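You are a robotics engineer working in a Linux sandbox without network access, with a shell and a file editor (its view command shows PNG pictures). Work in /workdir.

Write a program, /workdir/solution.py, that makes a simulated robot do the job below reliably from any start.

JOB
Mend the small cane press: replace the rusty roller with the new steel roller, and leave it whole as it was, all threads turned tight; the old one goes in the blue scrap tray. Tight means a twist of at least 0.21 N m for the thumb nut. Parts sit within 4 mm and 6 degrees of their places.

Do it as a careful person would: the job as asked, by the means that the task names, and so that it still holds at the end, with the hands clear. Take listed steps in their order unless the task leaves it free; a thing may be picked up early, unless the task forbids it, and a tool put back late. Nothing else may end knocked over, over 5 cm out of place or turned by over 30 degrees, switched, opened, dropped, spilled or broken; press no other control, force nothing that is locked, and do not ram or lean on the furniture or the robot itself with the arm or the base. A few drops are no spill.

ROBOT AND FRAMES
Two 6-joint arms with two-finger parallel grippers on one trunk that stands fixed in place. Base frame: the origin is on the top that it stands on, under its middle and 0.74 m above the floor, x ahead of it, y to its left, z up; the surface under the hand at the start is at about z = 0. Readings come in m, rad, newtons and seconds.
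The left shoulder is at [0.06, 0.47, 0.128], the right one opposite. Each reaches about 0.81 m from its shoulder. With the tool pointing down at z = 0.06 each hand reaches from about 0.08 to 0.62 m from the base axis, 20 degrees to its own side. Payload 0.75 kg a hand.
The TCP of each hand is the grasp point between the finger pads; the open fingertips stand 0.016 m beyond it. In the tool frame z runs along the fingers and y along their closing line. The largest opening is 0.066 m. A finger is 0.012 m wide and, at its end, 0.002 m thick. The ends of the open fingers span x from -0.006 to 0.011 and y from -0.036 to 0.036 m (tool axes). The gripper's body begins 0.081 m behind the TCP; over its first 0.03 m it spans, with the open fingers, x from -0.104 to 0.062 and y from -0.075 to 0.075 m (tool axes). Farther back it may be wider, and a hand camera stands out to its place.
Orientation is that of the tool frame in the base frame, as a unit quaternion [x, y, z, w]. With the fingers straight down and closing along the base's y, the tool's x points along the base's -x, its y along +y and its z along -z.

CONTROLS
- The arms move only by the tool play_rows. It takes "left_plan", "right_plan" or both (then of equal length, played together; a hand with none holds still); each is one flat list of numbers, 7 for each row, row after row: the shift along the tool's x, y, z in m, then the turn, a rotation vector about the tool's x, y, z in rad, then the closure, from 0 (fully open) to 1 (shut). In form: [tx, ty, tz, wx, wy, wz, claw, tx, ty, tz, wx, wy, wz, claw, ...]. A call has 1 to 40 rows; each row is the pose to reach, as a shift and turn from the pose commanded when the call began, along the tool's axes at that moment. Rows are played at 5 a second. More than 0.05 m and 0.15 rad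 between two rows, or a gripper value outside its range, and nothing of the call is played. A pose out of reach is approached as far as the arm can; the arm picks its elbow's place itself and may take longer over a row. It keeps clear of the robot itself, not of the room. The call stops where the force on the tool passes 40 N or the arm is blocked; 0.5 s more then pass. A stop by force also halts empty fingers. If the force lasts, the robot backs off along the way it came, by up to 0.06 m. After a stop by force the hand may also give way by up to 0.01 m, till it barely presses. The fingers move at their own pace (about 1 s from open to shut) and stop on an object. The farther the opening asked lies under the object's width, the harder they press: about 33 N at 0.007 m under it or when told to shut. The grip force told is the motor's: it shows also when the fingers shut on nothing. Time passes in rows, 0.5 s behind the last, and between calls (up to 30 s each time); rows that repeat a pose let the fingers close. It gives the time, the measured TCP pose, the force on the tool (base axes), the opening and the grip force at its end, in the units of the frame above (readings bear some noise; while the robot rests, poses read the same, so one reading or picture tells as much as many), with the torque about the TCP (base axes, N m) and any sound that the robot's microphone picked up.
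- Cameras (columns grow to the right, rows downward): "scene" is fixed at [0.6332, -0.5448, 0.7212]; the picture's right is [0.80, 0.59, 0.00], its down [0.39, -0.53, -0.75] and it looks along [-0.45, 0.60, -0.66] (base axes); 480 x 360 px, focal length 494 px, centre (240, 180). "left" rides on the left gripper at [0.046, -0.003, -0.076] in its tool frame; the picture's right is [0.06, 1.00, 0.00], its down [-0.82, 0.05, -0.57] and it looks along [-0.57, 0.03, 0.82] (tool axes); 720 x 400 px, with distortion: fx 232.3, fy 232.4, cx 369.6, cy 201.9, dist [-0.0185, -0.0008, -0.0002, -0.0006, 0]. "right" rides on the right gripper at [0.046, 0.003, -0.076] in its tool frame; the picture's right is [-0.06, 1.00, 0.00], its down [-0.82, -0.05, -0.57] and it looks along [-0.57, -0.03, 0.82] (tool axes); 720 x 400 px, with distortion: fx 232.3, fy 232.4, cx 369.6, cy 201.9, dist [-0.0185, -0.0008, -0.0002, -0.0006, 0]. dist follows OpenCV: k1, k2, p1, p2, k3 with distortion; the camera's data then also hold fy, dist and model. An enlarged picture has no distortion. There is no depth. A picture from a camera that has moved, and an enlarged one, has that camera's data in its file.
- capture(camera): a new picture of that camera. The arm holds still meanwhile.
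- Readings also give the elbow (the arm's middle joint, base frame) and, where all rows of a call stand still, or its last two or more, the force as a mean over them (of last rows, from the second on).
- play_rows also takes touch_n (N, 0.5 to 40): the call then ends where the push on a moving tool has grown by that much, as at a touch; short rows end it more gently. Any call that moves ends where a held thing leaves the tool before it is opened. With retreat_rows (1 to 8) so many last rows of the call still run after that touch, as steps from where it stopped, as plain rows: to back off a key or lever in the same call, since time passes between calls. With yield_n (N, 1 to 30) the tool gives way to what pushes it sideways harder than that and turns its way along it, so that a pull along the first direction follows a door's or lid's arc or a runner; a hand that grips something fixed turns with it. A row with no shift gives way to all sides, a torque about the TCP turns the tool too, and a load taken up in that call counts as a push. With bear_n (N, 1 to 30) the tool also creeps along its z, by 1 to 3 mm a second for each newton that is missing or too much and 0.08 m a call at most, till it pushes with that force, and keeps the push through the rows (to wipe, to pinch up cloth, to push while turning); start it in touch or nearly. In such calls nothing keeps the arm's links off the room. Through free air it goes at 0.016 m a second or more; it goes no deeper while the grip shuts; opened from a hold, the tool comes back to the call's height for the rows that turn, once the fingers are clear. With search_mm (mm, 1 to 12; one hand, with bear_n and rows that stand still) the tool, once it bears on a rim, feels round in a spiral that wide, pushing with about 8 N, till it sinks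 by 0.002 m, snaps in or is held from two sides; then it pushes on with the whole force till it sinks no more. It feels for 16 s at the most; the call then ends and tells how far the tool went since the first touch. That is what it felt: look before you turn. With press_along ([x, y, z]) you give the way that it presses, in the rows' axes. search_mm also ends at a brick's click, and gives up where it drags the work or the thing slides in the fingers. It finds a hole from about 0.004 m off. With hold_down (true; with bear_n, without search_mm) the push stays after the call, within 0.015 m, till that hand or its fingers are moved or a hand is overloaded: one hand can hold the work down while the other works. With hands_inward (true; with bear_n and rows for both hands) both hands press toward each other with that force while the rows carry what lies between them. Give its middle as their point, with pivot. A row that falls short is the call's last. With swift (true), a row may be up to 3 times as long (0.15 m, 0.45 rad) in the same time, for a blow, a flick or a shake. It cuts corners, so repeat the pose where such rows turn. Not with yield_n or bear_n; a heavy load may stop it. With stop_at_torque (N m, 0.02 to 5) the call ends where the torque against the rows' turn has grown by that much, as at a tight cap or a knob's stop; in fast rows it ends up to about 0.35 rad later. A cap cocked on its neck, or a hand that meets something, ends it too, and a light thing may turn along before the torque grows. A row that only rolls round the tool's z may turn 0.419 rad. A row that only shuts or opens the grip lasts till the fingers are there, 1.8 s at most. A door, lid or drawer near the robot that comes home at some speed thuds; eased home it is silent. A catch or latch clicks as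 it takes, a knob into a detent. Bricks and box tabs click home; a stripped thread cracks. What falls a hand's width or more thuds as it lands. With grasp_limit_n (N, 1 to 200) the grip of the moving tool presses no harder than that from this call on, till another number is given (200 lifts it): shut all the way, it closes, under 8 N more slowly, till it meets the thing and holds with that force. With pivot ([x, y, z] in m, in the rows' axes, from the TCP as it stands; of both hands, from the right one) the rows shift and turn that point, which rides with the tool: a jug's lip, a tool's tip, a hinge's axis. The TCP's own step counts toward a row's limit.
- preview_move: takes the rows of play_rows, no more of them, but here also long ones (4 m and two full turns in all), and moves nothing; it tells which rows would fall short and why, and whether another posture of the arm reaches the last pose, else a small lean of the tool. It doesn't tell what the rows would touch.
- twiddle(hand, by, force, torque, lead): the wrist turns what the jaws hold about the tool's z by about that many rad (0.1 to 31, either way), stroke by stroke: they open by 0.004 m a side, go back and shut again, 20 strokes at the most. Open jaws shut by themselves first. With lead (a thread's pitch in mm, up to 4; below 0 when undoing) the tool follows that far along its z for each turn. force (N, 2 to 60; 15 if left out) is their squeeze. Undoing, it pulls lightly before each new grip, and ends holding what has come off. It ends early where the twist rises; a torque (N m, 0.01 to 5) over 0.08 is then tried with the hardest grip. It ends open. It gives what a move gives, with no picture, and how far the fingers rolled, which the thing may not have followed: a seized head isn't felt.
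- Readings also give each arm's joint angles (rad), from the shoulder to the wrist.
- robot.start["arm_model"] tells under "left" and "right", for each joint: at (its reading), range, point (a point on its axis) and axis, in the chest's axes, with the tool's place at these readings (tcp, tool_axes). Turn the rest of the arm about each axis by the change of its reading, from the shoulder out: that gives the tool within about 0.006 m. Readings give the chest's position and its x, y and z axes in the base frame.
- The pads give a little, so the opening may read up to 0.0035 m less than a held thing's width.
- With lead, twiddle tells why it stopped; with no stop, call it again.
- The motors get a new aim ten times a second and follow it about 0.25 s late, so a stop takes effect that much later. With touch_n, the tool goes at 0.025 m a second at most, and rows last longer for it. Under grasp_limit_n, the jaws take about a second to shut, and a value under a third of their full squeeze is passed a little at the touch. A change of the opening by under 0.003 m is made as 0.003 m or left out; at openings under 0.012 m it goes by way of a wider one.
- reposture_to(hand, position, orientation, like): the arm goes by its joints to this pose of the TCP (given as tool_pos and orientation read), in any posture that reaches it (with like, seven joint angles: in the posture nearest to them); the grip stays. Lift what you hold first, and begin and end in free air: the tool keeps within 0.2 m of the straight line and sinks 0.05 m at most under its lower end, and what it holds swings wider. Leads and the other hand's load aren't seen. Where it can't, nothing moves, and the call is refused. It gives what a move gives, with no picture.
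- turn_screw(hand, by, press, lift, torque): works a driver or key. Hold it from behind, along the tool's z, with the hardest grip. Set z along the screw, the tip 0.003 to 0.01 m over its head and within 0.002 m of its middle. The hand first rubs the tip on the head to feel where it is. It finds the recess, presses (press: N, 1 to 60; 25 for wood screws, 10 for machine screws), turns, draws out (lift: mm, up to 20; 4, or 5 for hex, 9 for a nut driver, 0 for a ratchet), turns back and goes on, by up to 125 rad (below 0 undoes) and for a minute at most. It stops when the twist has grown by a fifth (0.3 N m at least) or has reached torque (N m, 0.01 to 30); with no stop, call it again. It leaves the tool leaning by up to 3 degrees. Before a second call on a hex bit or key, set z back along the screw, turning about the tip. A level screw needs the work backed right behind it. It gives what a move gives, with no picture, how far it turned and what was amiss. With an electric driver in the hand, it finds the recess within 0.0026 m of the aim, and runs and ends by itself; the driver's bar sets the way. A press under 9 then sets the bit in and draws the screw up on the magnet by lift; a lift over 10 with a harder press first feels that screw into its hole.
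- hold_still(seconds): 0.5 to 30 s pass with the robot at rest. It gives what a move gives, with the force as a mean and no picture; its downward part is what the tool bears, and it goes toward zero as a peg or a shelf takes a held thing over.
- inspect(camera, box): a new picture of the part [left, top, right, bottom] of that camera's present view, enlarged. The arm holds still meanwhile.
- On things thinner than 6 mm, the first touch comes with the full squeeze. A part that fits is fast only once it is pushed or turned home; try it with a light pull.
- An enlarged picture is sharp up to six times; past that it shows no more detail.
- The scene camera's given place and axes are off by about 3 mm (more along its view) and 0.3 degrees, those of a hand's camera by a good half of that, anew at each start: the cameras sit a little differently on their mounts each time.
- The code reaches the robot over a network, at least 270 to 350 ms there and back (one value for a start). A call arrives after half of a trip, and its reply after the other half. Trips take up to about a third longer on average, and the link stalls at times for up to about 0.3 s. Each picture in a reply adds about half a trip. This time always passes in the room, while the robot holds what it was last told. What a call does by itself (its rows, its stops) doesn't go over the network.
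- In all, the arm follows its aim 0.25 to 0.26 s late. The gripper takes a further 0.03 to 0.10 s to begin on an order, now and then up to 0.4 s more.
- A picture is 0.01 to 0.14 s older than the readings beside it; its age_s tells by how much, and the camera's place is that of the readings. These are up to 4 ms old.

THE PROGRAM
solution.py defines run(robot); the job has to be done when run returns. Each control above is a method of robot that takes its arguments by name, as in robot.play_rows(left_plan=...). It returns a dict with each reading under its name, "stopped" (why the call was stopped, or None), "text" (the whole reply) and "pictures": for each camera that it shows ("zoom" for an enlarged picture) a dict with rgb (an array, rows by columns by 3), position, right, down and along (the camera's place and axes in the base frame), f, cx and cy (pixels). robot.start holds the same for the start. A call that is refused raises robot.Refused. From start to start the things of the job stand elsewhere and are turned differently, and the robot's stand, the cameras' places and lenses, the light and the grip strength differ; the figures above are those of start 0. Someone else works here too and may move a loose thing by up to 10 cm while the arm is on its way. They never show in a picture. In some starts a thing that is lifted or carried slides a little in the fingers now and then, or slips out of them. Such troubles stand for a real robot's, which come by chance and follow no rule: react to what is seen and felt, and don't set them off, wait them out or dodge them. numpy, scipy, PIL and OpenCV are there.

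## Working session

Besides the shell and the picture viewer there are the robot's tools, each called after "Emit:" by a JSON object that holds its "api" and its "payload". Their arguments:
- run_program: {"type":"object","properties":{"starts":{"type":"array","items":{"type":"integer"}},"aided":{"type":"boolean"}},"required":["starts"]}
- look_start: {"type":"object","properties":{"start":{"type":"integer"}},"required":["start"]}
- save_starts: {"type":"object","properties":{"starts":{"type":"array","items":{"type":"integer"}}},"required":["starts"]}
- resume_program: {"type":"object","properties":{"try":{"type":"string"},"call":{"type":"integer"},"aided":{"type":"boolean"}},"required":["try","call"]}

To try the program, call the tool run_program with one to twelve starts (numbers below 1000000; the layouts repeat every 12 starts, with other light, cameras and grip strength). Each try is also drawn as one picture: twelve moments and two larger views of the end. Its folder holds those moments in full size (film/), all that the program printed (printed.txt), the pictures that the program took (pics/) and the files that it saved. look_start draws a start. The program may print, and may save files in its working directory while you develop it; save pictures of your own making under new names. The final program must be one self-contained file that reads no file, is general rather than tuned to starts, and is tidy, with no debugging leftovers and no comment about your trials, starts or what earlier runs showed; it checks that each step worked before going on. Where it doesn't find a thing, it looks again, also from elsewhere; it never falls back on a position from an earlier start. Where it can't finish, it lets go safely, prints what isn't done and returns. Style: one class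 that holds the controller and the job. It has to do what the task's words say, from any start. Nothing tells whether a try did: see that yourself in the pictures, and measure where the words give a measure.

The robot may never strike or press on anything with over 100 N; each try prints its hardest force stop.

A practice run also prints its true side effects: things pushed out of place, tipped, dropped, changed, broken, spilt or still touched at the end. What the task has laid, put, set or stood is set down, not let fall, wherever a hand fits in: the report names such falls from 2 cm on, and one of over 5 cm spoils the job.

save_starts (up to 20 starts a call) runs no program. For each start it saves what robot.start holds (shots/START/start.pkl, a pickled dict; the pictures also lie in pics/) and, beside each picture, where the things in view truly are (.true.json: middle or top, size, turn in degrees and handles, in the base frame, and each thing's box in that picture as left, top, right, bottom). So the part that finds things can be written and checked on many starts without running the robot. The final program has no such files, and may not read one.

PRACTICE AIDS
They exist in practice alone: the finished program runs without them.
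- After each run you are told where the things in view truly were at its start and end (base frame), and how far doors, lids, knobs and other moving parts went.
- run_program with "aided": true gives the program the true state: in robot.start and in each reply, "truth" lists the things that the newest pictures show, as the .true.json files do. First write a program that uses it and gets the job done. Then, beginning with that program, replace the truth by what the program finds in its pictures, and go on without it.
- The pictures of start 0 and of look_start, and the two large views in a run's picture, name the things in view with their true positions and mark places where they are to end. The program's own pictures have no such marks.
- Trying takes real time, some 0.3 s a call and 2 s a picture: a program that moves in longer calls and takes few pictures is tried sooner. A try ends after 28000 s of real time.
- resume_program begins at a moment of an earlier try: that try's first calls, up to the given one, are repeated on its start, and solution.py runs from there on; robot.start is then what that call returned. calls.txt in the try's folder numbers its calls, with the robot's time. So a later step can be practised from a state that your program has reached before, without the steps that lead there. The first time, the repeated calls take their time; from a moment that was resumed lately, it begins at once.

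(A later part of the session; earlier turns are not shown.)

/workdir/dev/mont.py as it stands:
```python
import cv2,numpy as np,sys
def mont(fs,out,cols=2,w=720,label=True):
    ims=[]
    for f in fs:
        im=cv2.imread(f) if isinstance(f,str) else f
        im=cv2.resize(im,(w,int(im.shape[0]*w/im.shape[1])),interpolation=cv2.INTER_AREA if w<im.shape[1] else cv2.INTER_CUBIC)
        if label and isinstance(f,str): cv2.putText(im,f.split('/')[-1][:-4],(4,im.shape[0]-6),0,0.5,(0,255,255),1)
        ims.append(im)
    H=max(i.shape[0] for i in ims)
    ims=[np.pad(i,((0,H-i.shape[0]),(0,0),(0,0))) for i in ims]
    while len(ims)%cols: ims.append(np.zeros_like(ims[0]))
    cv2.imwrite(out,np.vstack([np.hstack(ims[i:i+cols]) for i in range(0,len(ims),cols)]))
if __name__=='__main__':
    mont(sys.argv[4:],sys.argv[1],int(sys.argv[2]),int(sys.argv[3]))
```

Emit:
{"api": "run_program", "payload": {"starts": [0,1,2,3,4,5,6,7,8,9,10,11], "aided": true}}

```text
start 0: the program ran to its end; ended at 804 s after 441 calls; force stops 2, the hardest at 45 N; side effects: mill lower is still touched; picture: runs/014_start0/film.png
truly, at the start (base frame, m): new steel roller middle [0.174, -0.241, 0.036], turned 66.0 degrees; dark top roller middle [0.22, 0.003, 0.116], turned 90.0 degrees; press bridge middle [0.22, 0.0, 0.15], turned 90.0 degrees; thumb nut middle [0.244, -0.058, 0.162], turned 90.0 degrees; thumb nut middle [0.196, 0.058, 0.162], turned 90.0 degrees; rusty roller middle [0.22, 0.003, 0.066], turned 90.0 degrees; blue scrap tray inside top [0.196, 0.25, 0.004], turned 90.0 degrees; blue scrap tray middle [0.196, 0.25, 0.018], turned 90.0 degrees; roller rest middle [0.1, -0.215, 0.021], turned 66.0 degrees
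truly, at the end (base frame, m): new steel roller middle [0.22, 0.004, 0.139], turned 90.0 degrees; dark top roller middle [0.103, -0.204, 0.038], turned 66.0 degrees; press bridge middle [0.342, 0.0, 0.026], turned 90.0 degrees; thumb nut middle [0.322, -0.127, 0.012], turned 31.0 degrees; thumb nut middle [0.331, 0.127, 0.012], turned 61.0 degrees; rusty roller middle [0.198, 0.247, 0.027], turned 90.0 degrees; blue scrap tray inside top [0.197, 0.25, 0.004], turned 90.0 degrees; blue scrap tray middle [0.197, 0.25, 0.018], turned 90.0 degrees; roller rest middle [0.1, -0.212, 0.021], turned 66.0 degrees; leaflet middle [-0.204, -0.036, 0.133], turned 90.0 degrees
FAILED the new roller does not go down

start 1: the program ran to its end; ended at 822 s after 435 calls; force stops 0; side effects: mill upper is still touched; picture: runs/014_start1/film.png
truly, at the start (base frame, m): new steel roller middle [0.227, -0.327, 0.036], turned 62.0 degrees; dark top roller middle [0.17, -0.047, 0.116], turned 90.0 degrees; press bridge middle [0.17, -0.05, 0.15], turned 90.0 degrees; thumb nut middle [0.194, -0.108, 0.162], turned 90.0 degrees; thumb nut middle [0.146, 0.008, 0.162], turned 90.0 degrees; rusty roller middle [0.17, -0.047, 0.066], turned 90.0 degrees; blue scrap tray inside top [0.15, 0.248, 0.004], turned 114.0 degrees; roller rest middle [0.155, -0.295, 0.021], turned 62.0 degrees; blue scrap tray middle [0.15, 0.248, 0.018], turned 114.0 degrees
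truly, at the end (base frame, m): new steel roller middle [0.17, -0.046, 0.066], turned 90.0 degrees; dark top roller middle [0.258, -0.092, 0.238], turned 89.0 degrees; press bridge middle [0.289, -0.049, 0.026], turned 90.0 degrees; thumb nut middle [0.27, -0.177, 0.012], turned 60.0 degrees; thumb nut middle [0.278, 0.078, 0.012], turned 62.0 degrees; rusty roller middle [0.152, 0.246, 0.027], turned 114.0 degrees; blue scrap tray inside top [0.15, 0.248, 0.004], turned 114.0 degrees; roller rest middle [0.156, -0.294, 0.021], turned 62.0 degrees; blue scrap tray middle [0.15, 0.248, 0.018], turned 114.0 degrees
FAILED the right hand cannot reach [ 0.17 -0.04  0.23]

start 2: the program ran to its end; ended at 666 s after 351 calls; force stops 0; side effects: mill lower is still touched; picture: runs/014_start2/film.png
truly, at the start (base frame, m): new steel roller middle [0.112, -0.22, 0.036], turned 96.0 degrees; dark top roller middle [0.17, 0.003, 0.116], turned 90.0 degrees; press bridge middle [0.17, 0.0, 0.15], turned 90.0 degrees; thumb nut middle [0.194, -0.058, 0.162], turned 90.0 degrees; thumb nut middle [0.146, 0.058, 0.162], turned 90.0 degrees; rusty roller middle [0.17, 0.003, 0.066], turned 90.0 degrees; blue scrap tray inside top [0.22, 0.292, 0.004], turned 83.0 degrees; blue scrap tray middle [0.22, 0.292, 0.018], turned 83.0 degrees; roller rest middle [0.035, -0.234, 0.021], turned 96.0 degrees
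truly, at the end (base frame, m): new steel roller middle [0.168, 0.004, 0.147], turned 98.0 degrees; dark top roller middle [0.034, -0.227, 0.038], turned 96.0 degrees; press bridge middle [0.287, -0.001, 0.026], turned 90.0 degrees; thumb nut middle [0.276, -0.129, 0.012], turned 31.0 degrees; thumb nut middle [0.273, 0.124, 0.012], turned 30.0 degrees; rusty roller middle [0.223, 0.292, 0.027], turned 82.0 degrees; blue scrap tray inside top [0.22, 0.292, 0.004], turned 83.0 degrees; roller rest middle [0.035, -0.234, 0.021], turned 96.0 degrees; blue scrap tray middle [0.22, 0.292, 0.018], turned 83.0 degrees; leaflet middle [-0.188, 0.086, 0.133], turned 81.0 degrees
FAILED the new roller does not go down

start 3: the program ran to its end; ended at 695 s after 363 calls; force stops 0; side effects: mill lower is still touched; picture: runs/014_start3/film.png
truly, at the start (base frame, m): new steel roller middle [0.206, -0.275, 0.036], turned 87.0 degrees; dark top roller middle [0.17, -0.047, 0.116], turned 90.0 degrees; press bridge middle [0.17, -0.05, 0.15], turned 90.0 degrees; thumb nut middle [0.194, -0.108, 0.162], turned 90.0 degrees; thumb nut middle [0.146, 0.008, 0.162], turned 90.0 degrees; rusty roller middle [0.17, -0.047, 0.066], turned 90.0 degrees; blue scrap tray inside top [0.156, 0.195, 0.004], turned 88.0 degrees; roller rest middle [0.127, -0.276, 0.021], turned 87.0 degrees; blue scrap tray middle [0.156, 0.195, 0.018], turned 88.0 degrees
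truly, at the end (base frame, m): new steel roller middle [0.172, -0.047, 0.118], turned 89.0 degrees; dark top roller middle [0.127, -0.269, 0.038], turned 86.0 degrees; press bridge middle [0.285, -0.045, 0.026], turned 90.0 degrees; thumb nut middle [0.274, -0.173, 0.012], turned 29.0 degrees; thumb nut middle [0.275, 0.081, 0.012], turned 60.0 degrees; rusty roller middle [0.153, 0.192, 0.027], turned 88.0 degrees; blue scrap tray inside top [0.156, 0.194, 0.004], turned 88.0 degrees; roller rest middle [0.128, -0.275, 0.021], turned 86.0 degrees; blue scrap tray middle [0.156, 0.194, 0.018], turned 88.0 degrees; leaflet middle [-0.183, -0.103, 0.133], turned 89.0 degrees
FAILED the new roller does not go down

start 4: the program ran to its end; ended at 763 s after 393 calls; force stops 0; side effects: mill upper is still touched; picture: runs/014_start4/film.png
truly, at the start (base frame, m): new steel roller middle [0.225, -0.237, 0.036], turned 86.0 degrees; dark top roller middle [0.17, -0.047, 0.116], turned 90.0 degrees; press bridge middle [0.17, -0.05, 0.15], turned 90.0 degrees; thumb nut middle [0.194, -0.108, 0.162], turned 90.0 degrees; thumb nut middle [0.146, 0.008, 0.162], turned 90.0 degrees; rusty roller middle [0.17, -0.047, 0.066], turned 90.0 degrees; blue scrap tray inside top [0.223, 0.211, 0.004], turned 92.0 degrees; roller rest middle [0.146, -0.237, 0.021], turned 86.0 degrees; blue scrap tray middle [0.223, 0.211, 0.018], turned 92.0 degrees
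truly, at the end (base frame, m): new steel roller middle [0.17, -0.045, 0.066], turned 90.0 degrees; dark top roller middle [0.17, -0.046, 0.143], turned 90.0 degrees; press bridge middle [0.291, -0.05, 0.026], turned 90.0 degrees; thumb nut middle [0.294, -0.179, 0.012], turned -29.0 degrees; thumb nut middle [0.3, 0.052, 0.012], turned 60.0 degrees; rusty roller middle [0.226, 0.21, 0.027], turned 92.0 degrees; blue scrap tray inside top [0.223, 0.211, 0.004], turned 92.0 degrees; roller rest middle [0.147, -0.236, 0.021], turned 86.0 degrees; blue scrap tray middle [0.223, 0.211, 0.018], turned 92.0 degrees; leaflet middle [-0.221, 0.035, 0.133], turned 78.0 degrees
FAILED the top roller does not go down

start 5: the program ran to its end; ended at 605 s after 326 calls; force stops 0; side effects: mill lower is still touched; picture: runs/014_start5/film.png
truly, at the start (base frame, m): new steel roller middle [0.144, -0.251, 0.036], turned 93.0 degrees; dark top roller middle [0.17, -0.047, 0.116], turned 90.0 degrees; press bridge middle [0.17, -0.05, 0.15], turned 90.0 degrees; thumb nut middle [0.194, -0.108, 0.162], turned 90.0 degrees; thumb nut middle [0.146, 0.008, 0.162], turned 90.0 degrees; rusty roller middle [0.17, -0.047, 0.066], turned 90.0 degrees; blue scrap tray inside top [0.229, 0.263, 0.004], turned 105.0 degrees; blue scrap tray middle [0.229, 0.263, 0.018], turned 105.0 degrees; roller rest middle [0.067, -0.261, 0.021], turned 93.0 degrees
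truly, at the end (base frame, m): new steel roller middle [0.171, -0.041, 0.136], turned 90.0 degrees; dark top roller middle [0.067, -0.253, 0.038], turned 93.0 degrees; press bridge middle [0.289, -0.05, 0.026], turned 90.0 degrees; thumb nut middle [0.278, -0.178, 0.012], turned 31.0 degrees; thumb nut middle [0.279, 0.076, 0.012], turned 60.0 degrees; rusty roller middle [0.215, 0.256, 0.026], turned 105.0 degrees; blue scrap tray inside top [0.23, 0.263, 0.004], turned 105.0 degrees; roller rest middle [0.066, -0.26, 0.021], turned 93.0 degrees; blue scrap tray middle [0.23, 0.263, 0.018], turned 105.0 degrees; leaflet middle [-0.206, -0.174, 0.133], turned 98.0 degrees
FAILED the right hand cannot reach [ 0.16 -0.03  0.23]

start 6: the program ran to its end; ended at 895 s after 496 calls; force stops 0; side effects: none; picture: runs/014_start6/film.png
truly, at the start (base frame, m): new steel roller middle [0.319, -0.171, 0.036], turned 101.0 degrees; dark top roller middle [0.22, 0.004, 0.116], turned 90.0 degrees; press bridge middle [0.22, 0.0, 0.15], turned 90.0 degrees; thumb nut middle [0.244, -0.058, 0.162], turned 90.0 degrees; thumb nut middle [0.196, 0.058, 0.162], turned 90.0 degrees; rusty roller middle [0.22, 0.004, 0.066], turned 90.0 degrees; blue scrap tray inside top [0.158, 0.259, 0.004], turned 107.0 degrees; blue scrap tray middle [0.158, 0.259, 0.018], turned 107.0 degrees; roller rest middle [0.244, -0.191, 0.021], turned 101.0 degrees
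truly, at the end (base frame, m): new steel roller middle [0.22, 0.004, 0.066], turned 90.0 degrees; dark top roller middle [0.22, 0.005, 0.116], turned 90.0 degrees; press bridge middle [0.22, 0.001, 0.15], turned 90.0 degrees; thumb nut middle [0.347, -0.046, 0.012], turned 30.0 degrees; thumb nut middle [0.33, 0.128, 0.012], turned 60.0 degrees; rusty roller middle [0.157, 0.259, 0.027], turned 107.0 degrees; roller rest middle [0.242, -0.192, 0.021], turned 100.0 degrees; blue scrap tray middle [0.159, 0.258, 0.018], turned 107.0 degrees; leaflet middle [-0.182, 0.112, 0.133], turned 85.0 degrees

start 7: the program ran to its end; ended at 753 s after 397 calls; force stops 0; side effects: mill lower is still touched; picture: runs/014_start7/film.png
truly, at the start (base frame, m): new steel roller middle [0.25, -0.265, 0.036], turned 74.0 degrees; dark top roller middle [0.17, 0.003, 0.116], turned 90.0 degrees; press bridge middle [0.17, 0.0, 0.15], turned 90.0 degrees; thumb nut middle [0.194, -0.058, 0.162], turned 90.0 degrees; thumb nut middle [0.146, 0.058, 0.162], turned 90.0 degrees; rusty roller middle [0.17, 0.003, 0.066], turned 90.0 degrees; blue scrap tray inside top [0.209, 0.265, 0.004], turned 85.0 degrees; blue scrap tray middle [0.209, 0.265, 0.018], turned 85.0 degrees; roller rest middle [0.174, -0.248, 0.021], turned 74.0 degrees
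truly, at the end (base frame, m): new steel roller middle [0.172, 0.003, 0.133], turned 90.0 degrees; dark top roller middle [0.177, -0.241, 0.038], turned 74.0 degrees; press bridge middle [0.285, 0.007, 0.026], turned 90.0 degrees; thumb nut middle [0.274, -0.125, 0.012], turned 30.0 degrees; thumb nut middle [0.283, 0.112, 0.012], turned 61.0 degrees; rusty roller middle [0.213, 0.267, 0.027], turned 85.0 degrees; blue scrap tray inside top [0.209, 0.265, 0.004], turned 85.0 degrees; roller rest middle [0.174, -0.248, 0.021], turned 74.0 degrees; blue scrap tray middle [0.209, 0.265, 0.018], turned 85.0 degrees; leaflet middle [-0.212, -0.058, 0.133], turned 99.0 degrees
FAILED the new roller does not go down

start 8: the program ran to its end; ended at 737 s after 400 calls; force stops 0; side effects: none; picture: runs/014_start8/film.png
truly, at the start (base frame, m): new steel roller middle [0.276, -0.288, 0.036], turned 89.0 degrees; dark top roller middle [0.17, -0.047, 0.116], turned 90.0 degrees; press bridge middle [0.17, -0.05, 0.15], turned 90.0 degrees; thumb nut middle [0.194, -0.108, 0.162], turned 90.0 degrees; thumb nut middle [0.146, 0.008, 0.162], turned 90.0 degrees; rusty roller middle [0.17, -0.047, 0.066], turned 90.0 degrees; blue scrap tray inside top [0.119, 0.22, 0.004], turned 72.0 degrees; roller rest middle [0.198, -0.293, 0.021], turned 89.0 degrees; blue scrap tray middle [0.119, 0.22, 0.018], turned 72.0 degrees
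truly, at the end (base frame, m): new steel roller middle [0.17, -0.047, 0.066], turned 90.0 degrees; dark top roller middle [0.17, -0.045, 0.116], turned 90.0 degrees; press bridge middle [0.171, -0.049, 0.15], turned 90.0 degrees; thumb nut middle [0.286, -0.176, 0.012], turned 60.0 degrees; thumb nut middle [0.278, 0.077, 0.012], turned 61.0 degrees; rusty roller middle [0.121, 0.214, 0.027], turned 71.0 degrees; blue scrap tray inside top [0.119, 0.22, 0.004], turned 72.0 degrees; roller rest middle [0.197, -0.29, 0.021], turned 89.0 degrees; blue scrap tray middle [0.119, 0.22, 0.018], turned 72.0 degrees; leaflet middle [-0.185, 0.0, 0.133], turned 94.0 degrees

start 9: the program ran to its end; ended at 720 s after 384 calls; force stops 0; side effects: mill lower is still touched; picture: runs/014_start9/film.png
truly, at the start (base frame, m): new steel roller middle [0.222, -0.238, 0.036], turned 83.0 degrees; dark top roller middle [0.22, -0.047, 0.116], turned 90.0 degrees; press bridge middle [0.22, -0.05, 0.15], turned 90.0 degrees; thumb nut middle [0.244, -0.108, 0.162], turned 90.0 degrees; thumb nut middle [0.196, 0.008, 0.162], turned 90.0 degrees; rusty roller middle [0.22, -0.047, 0.066], turned 90.0 degrees; roller rest middle [0.144, -0.234, 0.021], turned 83.0 degrees; blue scrap tray middle [0.122, 0.238, 0.018], turned 89.0 degrees
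truly, at the end (base frame, m): new steel roller middle [0.222, -0.045, 0.111], turned 86.0 degrees; dark top roller middle [0.145, -0.227, 0.038], turned 83.0 degrees; press bridge middle [0.337, -0.051, 0.026], turned 90.0 degrees; thumb nut middle [0.327, -0.178, 0.012], turned 30.0 degrees; thumb nut middle [0.331, 0.077, 0.012], turned 60.0 degrees; rusty roller middle [0.124, 0.238, 0.027], turned 89.0 degrees; blue scrap tray inside top [0.122, 0.238, 0.004], turned 89.0 degrees; roller rest middle [0.144, -0.234, 0.021], turned 83.0 degrees; blue scrap tray middle [0.122, 0.238, 0.018], turned 89.0 degrees; leaflet middle [-0.177, -0.061, 0.133], turned 92.0 degrees
FAILED the new roller does not go down

start 10: the program ran to its end; ended at 808 s after 438 calls; force stops 0; side effects: none; picture: runs/014_start10/film.png
truly, at the start (base frame, m): new steel roller middle [0.238, -0.248, 0.036], turned 89.0 degrees; dark top roller middle [0.17, -0.047, 0.116], turned 90.0 degrees; press bridge middle [0.17, -0.05, 0.15], turned 90.0 degrees; thumb nut middle [0.194, -0.108, 0.162], turned 90.0 degrees; thumb nut middle [0.146, 0.008, 0.162], turned 90.0 degrees; rusty roller middle [0.17, -0.047, 0.066], turned 90.0 degrees; blue scrap tray inside top [0.157, 0.248, 0.004], turned 68.0 degrees; roller rest middle [0.16, -0.251, 0.021], turned 89.0 degrees; blue scrap tray middle [0.157, 0.248, 0.018], turned 68.0 degrees
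truly, at the end (base frame, m): new steel roller middle [0.17, -0.046, 0.066], turned 90.0 degrees; dark top roller middle [0.17, -0.045, 0.116], turned 90.0 degrees; press bridge middle [0.171, -0.05, 0.15], turned 90.0 degrees; thumb nut middle [0.301, -0.169, 0.012], turned -60.0 degrees; thumb nut middle [0.274, 0.072, 0.012], turned 30.0 degrees; rusty roller middle [0.158, 0.244, 0.027], turned 68.0 degrees; blue scrap tray inside top [0.157, 0.248, 0.004], turned 68.0 degrees; roller rest middle [0.16, -0.252, 0.021], turned 89.0 degrees; blue scrap tray middle [0.157, 0.248, 0.018], turned 68.0 degrees; leaflet middle [-0.209, -0.143, 0.133], turned 85.0 degrees

start 11: the program ran to its end; ended at 641 s after 344 calls; force stops 1, the hardest at 45 N; side effects: mill lower is still touched; picture: runs/014_start11/film.png
truly, at the start (base frame, m): new steel roller middle [0.3, -0.291, 0.036], turned 77.0 degrees; dark top roller middle [0.22, 0.004, 0.116], turned 90.0 degrees; press bridge middle [0.22, 0.0, 0.15], turned 90.0 degrees; thumb nut middle [0.244, -0.058, 0.162], turned 90.0 degrees; thumb nut middle [0.196, 0.058, 0.162], turned 90.0 degrees; rusty roller middle [0.22, 0.004, 0.066], turned 90.0 degrees; blue scrap tray inside top [0.257, 0.271, 0.004], turned 86.0 degrees; roller rest middle [0.223, -0.278, 0.021], turned 77.0 degrees; blue scrap tray middle [0.257, 0.271, 0.018], turned 86.0 degrees
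truly, at the end (base frame, m): new steel roller middle [0.22, 0.005, 0.136], turned 90.0 degrees; dark top roller middle [0.224, -0.264, 0.038], turned 75.0 degrees; press bridge middle [0.344, 0.004, 0.026], turned 90.0 degrees; thumb nut middle [0.322, -0.123, 0.012], turned 30.0 degrees; thumb nut middle [0.334, 0.118, 0.012], turned 61.0 degrees; rusty roller middle [0.26, 0.269, 0.027], turned 85.0 degrees; blue scrap tray inside top [0.257, 0.271, 0.004], turned 86.0 degrees; blue scrap tray middle [0.257, 0.271, 0.018], turned 86.0 degrees; roller rest middle [0.223, -0.271, 0.021], turned 75.0 degrees; leaflet middle [-0.188, 0.063, 0.133], turned 91.0 degrees
FAILED the new roller does not go down
```

```bash
cd /workdir; for i in 0 1 2 3 4 5 6 7 8 9 10 11; do echo "== $i"; grep "SETBACK\|stopped" runs/014_start$i/trace.txt | grep -v "\* play" | cut -c1-130; done; awk '/checkpoint new roller held/{f=1} f' runs/014_start3/trace.txt | head -40 | cut -c1-200
```

```text
== 0
[181] SETBACK the right hand was stopped: stopped in row 3 (right hand): the force on the tool passed its limit at 45 N (the readi
[201] SETBACK the top roller does not go down [([0.105, -0.202, 0.052], 67.0, 15)]
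[220] SETBACK the top roller does not go down [([0.101, -0.206, 0.044], 67.0, 10)]
[260] SETBACK the left hand was stopped: stopped in row 4 (left hand): the force on the tool passed its limit at 40 N (the reading
[332] SETBACK the new roller does not go down [([0.22, 0.004, 0.094], 90.0, 4)]
[369] SETBACK the new roller does not go down [([0.22, 0.003, 0.107], 90.0, 6)]
[410] SETBACK the new roller does not go down [([0.22, 0.004, 0.107], 90.0, 4)]
[441] SETBACK the new roller does not go down [([0.22, 0.004, 0.139], 90.0, 25)]
== 1
[292] SETBACK the new roller does not go down [([0.17, -0.047, 0.074], 90.0, 6)]
[384] SETBACK the top roller does not go down [([0.17, -0.046, 0.144], 90.0, 22)]
[407] SETBACK the top roller does not go down [([0.17, -0.046, 0.143], 90.0, 23)]
[432] SETBACK the top roller does not go down [([0.17, -0.045, 0.141], 90.0, 25)]
[435] SETBACK the right hand cannot reach [ 0.17 -0.04  0.23] [([0.258, -0.092, 0.238], 89.0, 42)]
== 2
[264] SETBACK the new roller does not go down [([0.171, 0.004, 0.141], 91.0, 22)]
[290] SETBACK the new roller does not go down [([0.17, 0.005, 0.136], 90.0, 27)]
[322] SETBACK the new roller does not go down [([0.174, 0.003, 0.145], 97.0, 10)]
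[351] SETBACK the new roller does not go down [([0.168, 0.004, 0.147], 98.0, 10)]
== 3
[262] SETBACK the new roller does not go down [([0.171, -0.047, 0.146], 91.0, 13)]
[292] SETBACK the new roller does not go down [([0.171, -0.045, 0.134], 89.0, 32)]
[323] SETBACK the new roller does not go down [([0.172, -0.047, 0.118], 89.0, 34)]
[363] SETBACK the new roller does not go down [([0.172, -0.047, 0.118], 89.0, 34)]
== 4
[322] SETBACK the top roller does not go down [([0.17, -0.046, 0.141], 90.0, 23)]
[348] SETBACK the top roller does not go down [([0.17, -0.046, 0.141], 90.0, 23)]
[372] SETBACK the top roller does not go down [([0.17, -0.046, 0.141], 90.0, 23)]
[393] SETBACK the top roller does not go down [([0.17, -0.046, 0.143], 90.0, 19)]
== 5
[270] SETBACK the new roller does not go down [([0.17, -0.046, 0.137], 90.0, 26)]
[301] SETBACK the new roller does not go down [([0.167, -0.047, 0.143], 95.0, 7)]
[326] SETBACK the new roller does not go down [([0.171, -0.041, 0.136], 90.0, 33)]
[326] SETBACK the right hand cannot reach [ 0.16 -0.03  0.23] [([0.171, -0.041, 0.136], 90.0, 33)]
== 6
[281] SETBACK the new roller does not go down [([0.221, 0.005, 0.114], 90.0, 2)]
[327] SETBACK the new roller does not go down [([0.22, 0.003, 0.08], 90.0, 2)]
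[414] SETBACK the top roller does not go down [([0.22, 0.005, 0.127], 90.0, 82)]
[460] SETBACK the bridge is not where it was [([0.003, -0.173, 0.026], 138.0, 0)]
== 7
[287] SETBACK the new roller does not go down [([0.17, 0.004, 0.095], 90.0, 3)]
[333] SETBACK the new roller does not go down [([0.17, 0.003, 0.099], 90.0, 4)]
[366] SETBACK the new roller does not go down [([0.169, 0.003, 0.119], 90.0, 5)]
[397] SETBACK the new roller does not go down [([0.172, 0.003, 0.133], 90.0, 2)]
== 8
[196] SETBACK the top roller does not go down [([0.199, -0.284, 0.051], 89.0, 11)]
== 9
[283] SETBACK the new roller does not go down [([0.22, -0.045, 0.136], 90.0, 29)]
[313] SETBACK the new roller does not go down [([0.222, -0.044, 0.111], 86.0, 44)]
[350] SETBACK the new roller does not go down [([0.22, -0.044, 0.11], 86.0, 44)]
[384] SETBACK the new roller does not go down [([0.222, -0.045, 0.111], 86.0, 44)]
== 10
[290] SETBACK the new roller does not go down [([0.17, -0.046, 0.108], 91.0, 6)]
== 11
[169] SETBACK the right hand was stopped: stopped in row 3 (right hand): the force on the tool passed its limit at 45 N (the readi
[268] SETBACK the new roller does not go down [([0.22, 0.006, 0.135], 90.0, 32)]
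[288] SETBACK the new roller does not go down [([0.22, 0.005, 0.136], 89.0, 30)]
[316] SETBACK the new roller does not go down [([0.22, 0.005, 0.136], 90.0, 29)]
[344] SETBACK the new roller does not go down [([0.22, 0.005, 0.136], 90.0, 29)]
[241] checkpoint new roller held t=489 cpu 36
[242] play right 4 to [  34.6 -221.5  235. ] miss [ 0.5  0.5 -0.3] [-0.1  0.1  0. ] q [-0. -1. -0.  1.  3.  0.] F [-0.1, 2.3, -12.4] gap 40.3
[243] play right 7 to [ 91.9 -33.7 235. ] miss [-0.8 -1.   3.2] [-0.2  0.7  0.2] q [ 0. 13. -9. -3.  8.  3.] F [-5.8, -13.1, -12.1] gap 40.3
[244] press right fit 0.87 len 728 surprise at tool [ 0.2 -0.1 -0.6] [ 0.1 -0.2 -0. ]
[245] play right 4 to [  1.4   5.2 235. ] miss [ 0.7 -1.   2.8] [ 0.9  0.2 -0.4] q [  4.  -4.  16. -16. -12.  -5.] F [-2.7, -14.1, -11.8] gap 40.3
[246] play right 3 to [  1.4   5.2 177. ] miss [-1.2 -0.7  0.7] [ 0.1  0.1 -0. ] q [ 0.  6. -6. -3.  2. -0.] F [1.3, 3.0, -1.6] gap 40.3
[247] press not found None
[248] held new roller fit 0.52 len 675 change [ 0.5 -0.4 -3.6] [-0.1 -0.1  0.6] now [-2.5  1.  -1.7] [-0.5 -2.4  0.6] at [  1.2   0.6 178.5] [([0.172, -0.043, 0.179], 90.0, 4)]
[249] play right 1 to [  1.    5.5 166.4] miss [-0.2  0.5 -1.4] [-0.1  0.   0.4] q [ 1.  0. -5.  2.  5.  8.] F [-0.1, 0.6, -1.5] gap 40.3
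[250] above [([0.17, -0.044, 0.171], 91.0, 4)] [ -0.6   0.2 170.4]
[251] play right 2 to [  1.    5.5 160.7] miss [0.1 0.5 0.7] [-0.   0.3  0.2] q [ 1.  3. -2. -1.  3.  5.] F [0.4, 1.0, -1.3] gap 40.3
[252] play right 2 to [  1.    5.5 153. ] miss [1.1 0.4 0.4] [-0.   0.4 -0.4] q [ 1.  1. -0. -2.  6. -5.] F [-0.1, 2.3, 4.7] gap 40.3
[253] play right 2 to [  1.    5.5 145.6] miss [ 1.8  0.5 -0.3] [-0.   0.3 -0. ] q [ 0. -4.  4. -1.  4.  0.] F [-1.1, -4.9, 3.8] gap 40.3
[254] play right 2 to [  1.    5.5 139. ] miss [ 2.2  0.5 -1.8] [-0.   0.3 -0. ] q [ 0. -6.  2. -1.  8.  0.] F [-1.8, -4.3, 3.3] gap 40.3
[255] play right 2 to [  1.    5.5 133.9] miss [ 2.5  0.4 -6.1] [-0.   0.3 -0. ] q [-0. -9. -8. -1. 21. -0.] F [-0.5, -3.1, 13.4] gap 40.3
[256] play right 13 to [  1.    5.5 137.1] miss [ 2.3  0.4 -2.7] [-0.1  0.2  0.1] q [-1. -7.  1.  1.  9.  2.] F [0.9, 1.5, -4.0] gap 40.3
[257] play right 2 to [  1.    5.5 132.9] miss [ 2.5  0.4 -6.9] [0.1 0.3 0.2] q [ 1. -9. -9. -3. 23.  5.] F [0.8, -2.6, 15.6] gap 40.3
[257] circled 0.0015 0.07656629756982512
[258] play right 13 to [  1.    5.5 136.9] miss [ 2.2  0.3 -2.9] [0.1 0.2 0.2] q [ 0. -7.  1. -2.  9.  3.] F [3.7, 7.6, 3.2] gap 40.3
[259] play right 2 to [  1.    5.5 132.9] miss [ 2.4  0.3 -6.8] [0.1 0.2 0.2] q [  0. -10.  -9.  -2.  21.   3.] F [0.5, -0.5, 16.7] gap 40.3
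[259] circled 0.003 0.07646995113899664
[260] play right 13 to [  1.    5.5 136.8] miss [ 2.   0.1 -2.5] [-0.1  0.5  0.1] q [-1. -2. -6. -0. 16.  2.] F [2.9, 5.1, 1.2] gap 40.3
[261] play right 2 to [  1.    5.5 132.4] miss [ 2.1  0.  -6.9] [ 0.1 -0.1  0.2] q [  0. -12.  -6.  -2.  16.   4.] F [2.6, -2.3, 17.8] gap 40.3
[261] circled 0.0045 0.07606761372121328
[262] ended 76.06761372121328 [([0.171, -0.047, 0.146], 91.0, 13)] [ -0.1  -1.8 142.1]
[262] SETBACK the new roller does not go down [([0.171, -0.047, 0.146], 91.0, 13)]
[262] checkpoint setback t=525 cpu 38
[263] play right 7 to [  1.    3.7 235. ] miss [-0.6  1.9  2.4] [-0.1  0.2  0.2] q [ 4.  2.  5.  0. -3.  8.] F [-2.8, -14.9, -12.5] gap 40.3
[264] play right 4 to [ 91.9 -32.4 235. ] miss [-1.3 -1.7  0.4] [-0.1 -0.   0.3] q [ -3.   8. -10.   2.   3.   3.] F [6.2, 14.5, -1.1] gap 40.3
[265] press right fit 0.87 len 729 surprise at tool [0.1 0.1 0.1] [ 0.  -0.1 -0. ]
[266] play right 4 to [  1.    5.5 235. ] miss [ 0.3  0.7 -1.2] [ 0.6  0.  -0.3] q [  6.  -3.   1. -10.   0.  -1.] F [-2.8, -14.7, -11.9] gap 40.3
[267] play right 4 to [  1.    5.5 173.4] miss [-0.6 -0.1  1.2] [-0.2  0.1  0.2] q [-1.  4. -2.  3. -0.  3.] F [-0.4, 1.1, -2.7] gap 40.3
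[268] press not found None
[269] held new roller fit 0.63 len 641 change [0.5 0.9 0.8] [  0.5 -13.5  -1.3] now [-1.5  2.  -1.5] [ -0.  -15.8  -1.4] at [ -0.6  -0.6 172.4] [([0.171, -0.045, 0.178], 91.0, 13)]
[270] play right 6 to [  2.    6.2 167. ] miss [-0.1  0.7 -1.5] [-0.1 -0.3  0.2] q [ 0. -3. -1.  3. -2.  5.] F [-3.5, -16.4, -9.5] gap 40.3
[271] play right 1 to [  2.    6.2 167. ] miss [-0.7  0.3 -0. ] [ 0.1 -0.  -0.2] q [ 2.  2. -3. -1.  0. -2.] F [-2.1, -15.3, -9.2] gap 40.3
[272] above [([0.171, -0.041, 0.173], 90.0, 1)] [ -0.3   0.7 168.9]
[273] play right 2 to [  2.    6.2 159.8] miss [ 0.  -0.4 -3. ] [ 0.1 -0.1  0.2] q [  0.   2. -13.  -2.   9.   2.] F [1.0, 10.2, -2.4] gap 40.3
[274] play right 2 to [  2.    6.2 155.7] miss [-0.8 -0.4 -1.4] [ 0.1 -0.3  0. ] q [-0. -0. -5. -0. -1. -0.] F [2.2, 15.6, -2.0] gap 40.3
[275] play right 2 to [  2.    6.2 149.8] miss [ 0.5 -0.4 -2.4] [ 0.  -0.1 -0.1] q [-1. -1. -7. -0.  6. -4.] F [-0.2, 1.8, 2.3] gap 40.3
```

```bash
cd /workdir; R=runs/014_start3; ls $R/s2[3-6]*.jpg; python3 dev/mont.py /tmp/m.png 2 720 $R/s241*.jpg $R/s244*.jpg $R/s247*.jpg $R/s248*.jpg $R/s269*.jpg $(ls $R/pics/*zoom.png | sed -n '62p'); grep "held \(new\|top\|rusty\)" runs/014_start*/trace.txt | grep -v checkp | awk -F/ '{print $2 $3}' | sed 's/trace.txt//; s/014_start//; s/ roller//; s/change.*now/now/' | cut -c1-150 | head -50
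```

```text
runs/014_start3/s233_046_rest_63.jpg
runs/014_start3/s235_047_rest_64.jpg
runs/014_start3/s241_048_heldnewroller_61.jpg
runs/014_start3/s244_049_press_86.jpg
runs/014_start3/s247_050_press.jpg
runs/014_start3/s248_051_heldnewroller_51.jpg
runs/014_start3/s265_052_press_86.jpg
runs/014_start3/s268_053_press.jpg
runs/014_start3/s269_054_heldnewroller_62.jpg
0:[180] held top fit 0.79 len 688 now [ 2.6  0.1 -4.8] [ 0.2 -0.5 -0. ] at [  0.8  -2.8 233.5] [([0.22, 0.003, 0.232], 90.0, 1)]
0:[188] held top fit 0.79 len 700 now [ 3.5  0.2 -6.8] [ 0.1 -0.1 -0. ] at [-117.  -212.4   70.4] [([0.106, -0.205, 0.068], 66.0, 4)]
0:[208] held top fit 0.80 len 724 now [  4.3   0.  -10.6] [ -0.1 -10.5   0.1] at [-118.1 -208.6   70.8] [([0.105, -0.201, 0.07], 66.0, 15)]
0:[227] held top fit 0.81 len 718 now [  5.6   0.  -13.1] [  0.1 -14.9   0.2] at [-119.6 -209.5   68.7] [([0.103, -0.203, 0.067], 66.0, 11)]
0:[258] held rusty fit 0.89 len 764 now [19.1 -0.1  1.3] [-0.1 -2.1  0. ] at [ -1.5   2.7 202.7] [([0.219, 0.003, 0.201], 90.0, 2)]
0:[267] held rusty fit 0.86 len 773 now [19.8 -0.1  0.8] [-0.1 -3.3 -0.1] at [-23.9 244.2  76.2] [([0.196, 0.244, 0.073], 90.0, 1)]
0:[295] held new fit 0.67 len 689 now [-0.1  1.1  0.5] [-0.  -3.   1.1] at [ -50.4 -243.9  174. ] [([0.173, -0.24, 0.175], 66.0, 0)]
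0:[302] held new fit 0.63 len 649 now [-1.   1.1  1. ] [-0.1 -2.7 -0.1] at [  2.2   1.3 168.4] [([0.223, 0.005, 0.17], 91.0, 3)]
0:[339] held new fit 0.66 len 660 now [-1.4  1.2  0.7] [-0.2 -1.6  0.4] at [  0.2   1.8 175.2] [([0.221, 0.005, 0.177], 90.0, 3)]
0:[376] held new fit 0.63 len 660 now [-0.6  1.1 -0.3] [-0.2  1.7 -0.1] at [  1.1  -1.9 170.9] [([0.222, 0.002, 0.172], 91.0, 7)]
0:[417] held new fit 0.72 len 721 now [ 3.1  0.  -4.7] [-0.3  4.  -0.7] at [  2.5  -3.4 178.9] [([0.222, 0.003, 0.177], 91.0, 7)]
1:[171] held top fit 0.79 len 678 now [ 2.4  0.1 -2.3] [-0.1 -0.2 -0.1] at [ -0.2  -2.3 236.3] [([0.17, -0.046, 0.235], 90.0, 0)]
1:[177] held top fit 0.89 len 678 now [ 2.6  0.2 -3.1] [-0.1  1.   0.2] at [ -11.5 -243.9   69.1] [([0.163, -0.289, 0.067], 62.0, 1)]
1:[210] held rusty fit 0.78 len 802 now [20.1  0.   0.4] [ 0.1 -0.2  0.1] at [ -0.2   0.8 193.1] [([0.17, -0.049, 0.191], 90.0, 5)]
1:[217] held rusty fit 0.95 len 784 now [21.3 -0.1  0.9] [-0.  -1.8 -0.2] at [-16.5 299.4  76.3] [([0.152, 0.248, 0.074], 114.0, 0)]
1:[245] held new fit 0.62 len 689 now [-0.6  1.   1.5] [-0.1 -2.9  0.9] at [  53.2 -280.   172.7] [([0.227, -0.327, 0.174], 62.0, 0)]
1:[252] held new fit 0.65 len 646 now [-1.6  1.2  2. ] [-0.2 -2.5 -0.2] at [  1.6   3.3 172.3] [([0.173, -0.044, 0.174], 91.0, 3)]
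1:[299] held new fit 0.68 len 664 now [-1.4  1.1  1. ] [-0.2  0.3  0.4] at [  0.2   1.  180.3] [([0.171, -0.046, 0.181], 90.0, 5)]
1:[356] held top fit 0.79 len 671 now [ 0.7 -0.3 -0.7] [0.2 0.4 0.2] at [ -14.4 -242.4  178. ] [([0.158, -0.288, 0.176], 62.0, 11)]
1:[363] held top fit 0.80 len 673 now [ 0.3 -0.4 -0.7] [ 0.4  0.8 -0.2] at [  3.4   0.7 174.1] [([0.173, -0.045, 0.172], 90.0, 11)]
1:[391] held top fit 0.46 len 730 now [ 2.  -0.3 -6.4] [ 0.6 -9.2 -0.4] at [  0.7   0.5 184.3] [([0.17, -0.046, 0.181], 90.0, 21)]
1:[414] held top fit 0.55 len 736 now [  7.3  -1.1 -10.6] [  0.3 -19.   -2.4] at [  1.2  -4.6 174.8] [([0.169, -0.048, 0.17], 90.0, 22)]
10:[180] held top fit 0.77 len 665 now [ 2.1  0.1 -1.6] [-0.  -0.5 -0.1] at [ -0.1  -1.2 228.7] [([0.17, -0.045, 0.228], 90.0, 1)]
10:[186] held top fit 0.78 len 665 now [ 2.  -0.  -1.7] [-0.2 -0.1 -0.2] at [  -5.2 -197.    66.7] [([0.164, -0.241, 0.064], 89.0, 1)]
10:[212] held rusty fit 0.80 len 770 now [18.  -0.  -2.1] [-0.2  0.1 -0. ] at [  1.2   0.9 193. ] [([0.171, -0.049, 0.192], 90.0, 4)]
10:[219] held rusty fit 0.87 len 776 now [19.3  0.  -2.1] [-0.3 -0.8 -0.2] at [-12.9 303.   73.3] [([0.158, 0.251, 0.07], 68.0, 2)]
10:[251] held new fit 0.59 len 681 now [-1.4  1.2  3.1] [-0.5 -4.3  1.1] at [  67.6 -203.1  172.8] [([0.238, -0.249, 0.174], 89.0, 0)]
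10:[258] held new fit 0.61 len 643 now [-1.8  1.3  3.4] [-0.5 -3.9 -0.2] at [  1.2   1.9 171.9] [([0.172, -0.045, 0.174], 91.0, 4)]
10:[297] held new fit 0.57 len 672 now [-2.5  1.4  3.4] [-0.6 -1.4 -0. ] at [  1.    3.2 178.5] [([0.172, -0.044, 0.181], 90.0, 5)]
10:[368] held top fit 0.78 len 670 now [1.1 0.2 0.8] [-0.3  1.3 -0.3] at [  -9.6 -200.8  177.8] [([0.16, -0.247, 0.175], 88.0, 0)]
10:[375] held top fit 0.64 len 680 now [2.6 0.2 0.4] [-0.4  0.1  0.2] at [ -0.   -0.7 171.8] [([0.17, -0.045, 0.17], 90.0, 0)]
11:[168] held top fit 0.83 len 686 now [ 1.8 -0.  -0.2] [ 0.1 -1.2  0.2] at [  0.1  -2.9 233.5] [([0.22, 0.003, 0.233], 90.0, 0)]
11:[176] held top not found 0.22683312302475764
11:[206] held rusty fit 0.80 len 797 now [21.  -0.  -2.4] [-0.1 -1.1 -0. ] at [ -0.9   4.1 209.6] [([0.219, 0.005, 0.207], 90.0, 2)]
11:[213] held rusty fit 0.83 len 742 now [22.2  0.  -2.4] [-0.3 -2.2 -0.1] at [ 38.8 272.4  76.2] [([0.259, 0.27, 0.073], 86.0, 1)]
11:[240] held new fit 0.53 len 688 now [ 0.2  1.1 -1.5] [-0.3 -3.   0.8] at [  74.8 -288.7  174.7] [([0.297, -0.286, 0.175], 76.0, 1)]
11:[247] held new fit 0.55 len 697 now [ 4.1  0.8 -3. ] [-0.3 -4.7  0.4] at [  1.6  -3.7 169.6] [([0.222, 0.004, 0.17], 91.0, 4)]
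11:[275] held new not found 0.3715404329813464
11:[295] held new not found 0.43288099878839703
11:[323] held new not found 0.32237892935322454
2:[171] held top fit 0.83 len 693 now [ 2.2 -0.1  0.2] [ 0.1 -0.6  0.2] at [  0.4  -3.7 233.9] [([0.17, 0.003, 0.233], 90.0, 0)]
2:[177] held top fit 0.73 len 678 now [-0.6 -0.3  1. ] [-0.   1.4 -0.2] at [-131.9 -226.3   68.7] [([0.038, -0.223, 0.067], 96.0, 0)]
2:[202] held rusty fit 0.80 len 788 now [19.1 -0.1  0.4] [ 0.  -2.3 -0.1] at [  0.2   2.8 199. ] [([0.17, 0.003, 0.198], 90.0, 2)]
2:[209] held rusty fit 0.66 len 792 now [19.8  0.   0. ] [-0.1 -3.  -0. ] at [ 51.8 291.6  76.5] [([0.22, 0.292, 0.074], 82.0, 1)]
2:[238] held new fit 0.55 len 718 now [ 2.2  0.9 -0.4] [ 0.  -4.3  0.7] at [ -59.5 -228.1  175.2] [([0.111, -0.221, 0.175], 96.0, 0)]
2:[245] held new fit 0.47 len 693 now [ 2.4  0.7 -0.4] [ 0.1 -4.5  0.2] at [ -1.5   0.7 170.4] [([0.17, 0.008, 0.171], 91.0, 5)]
2:[271] held new fit 0.48 len 635 now [3.  0.  8.4] [  0.2 -10.2   2.8] at [ -0.2  -1.5 161.2] [([0.17, 0.004, 0.174], 91.0, 21)]
2:[297] held new fit 0.45 len 603 now [ 0.1  2.2 13.9] [ -1.6 -11.7   4.1] at [ -5.2   1.9 169.3] [([0.168, 0.005, 0.189], 90.0, 27)]
2:[329] held new not found 0.2993924234296963
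3:[174] held top fit 0.82 len 665 now [ 0.7  0.1 -1. ] [-0.   0.1  0.1] at [  0.8   0.2 230.3] [([0.17, -0.045, 0.23], 90.0, 1)]
```

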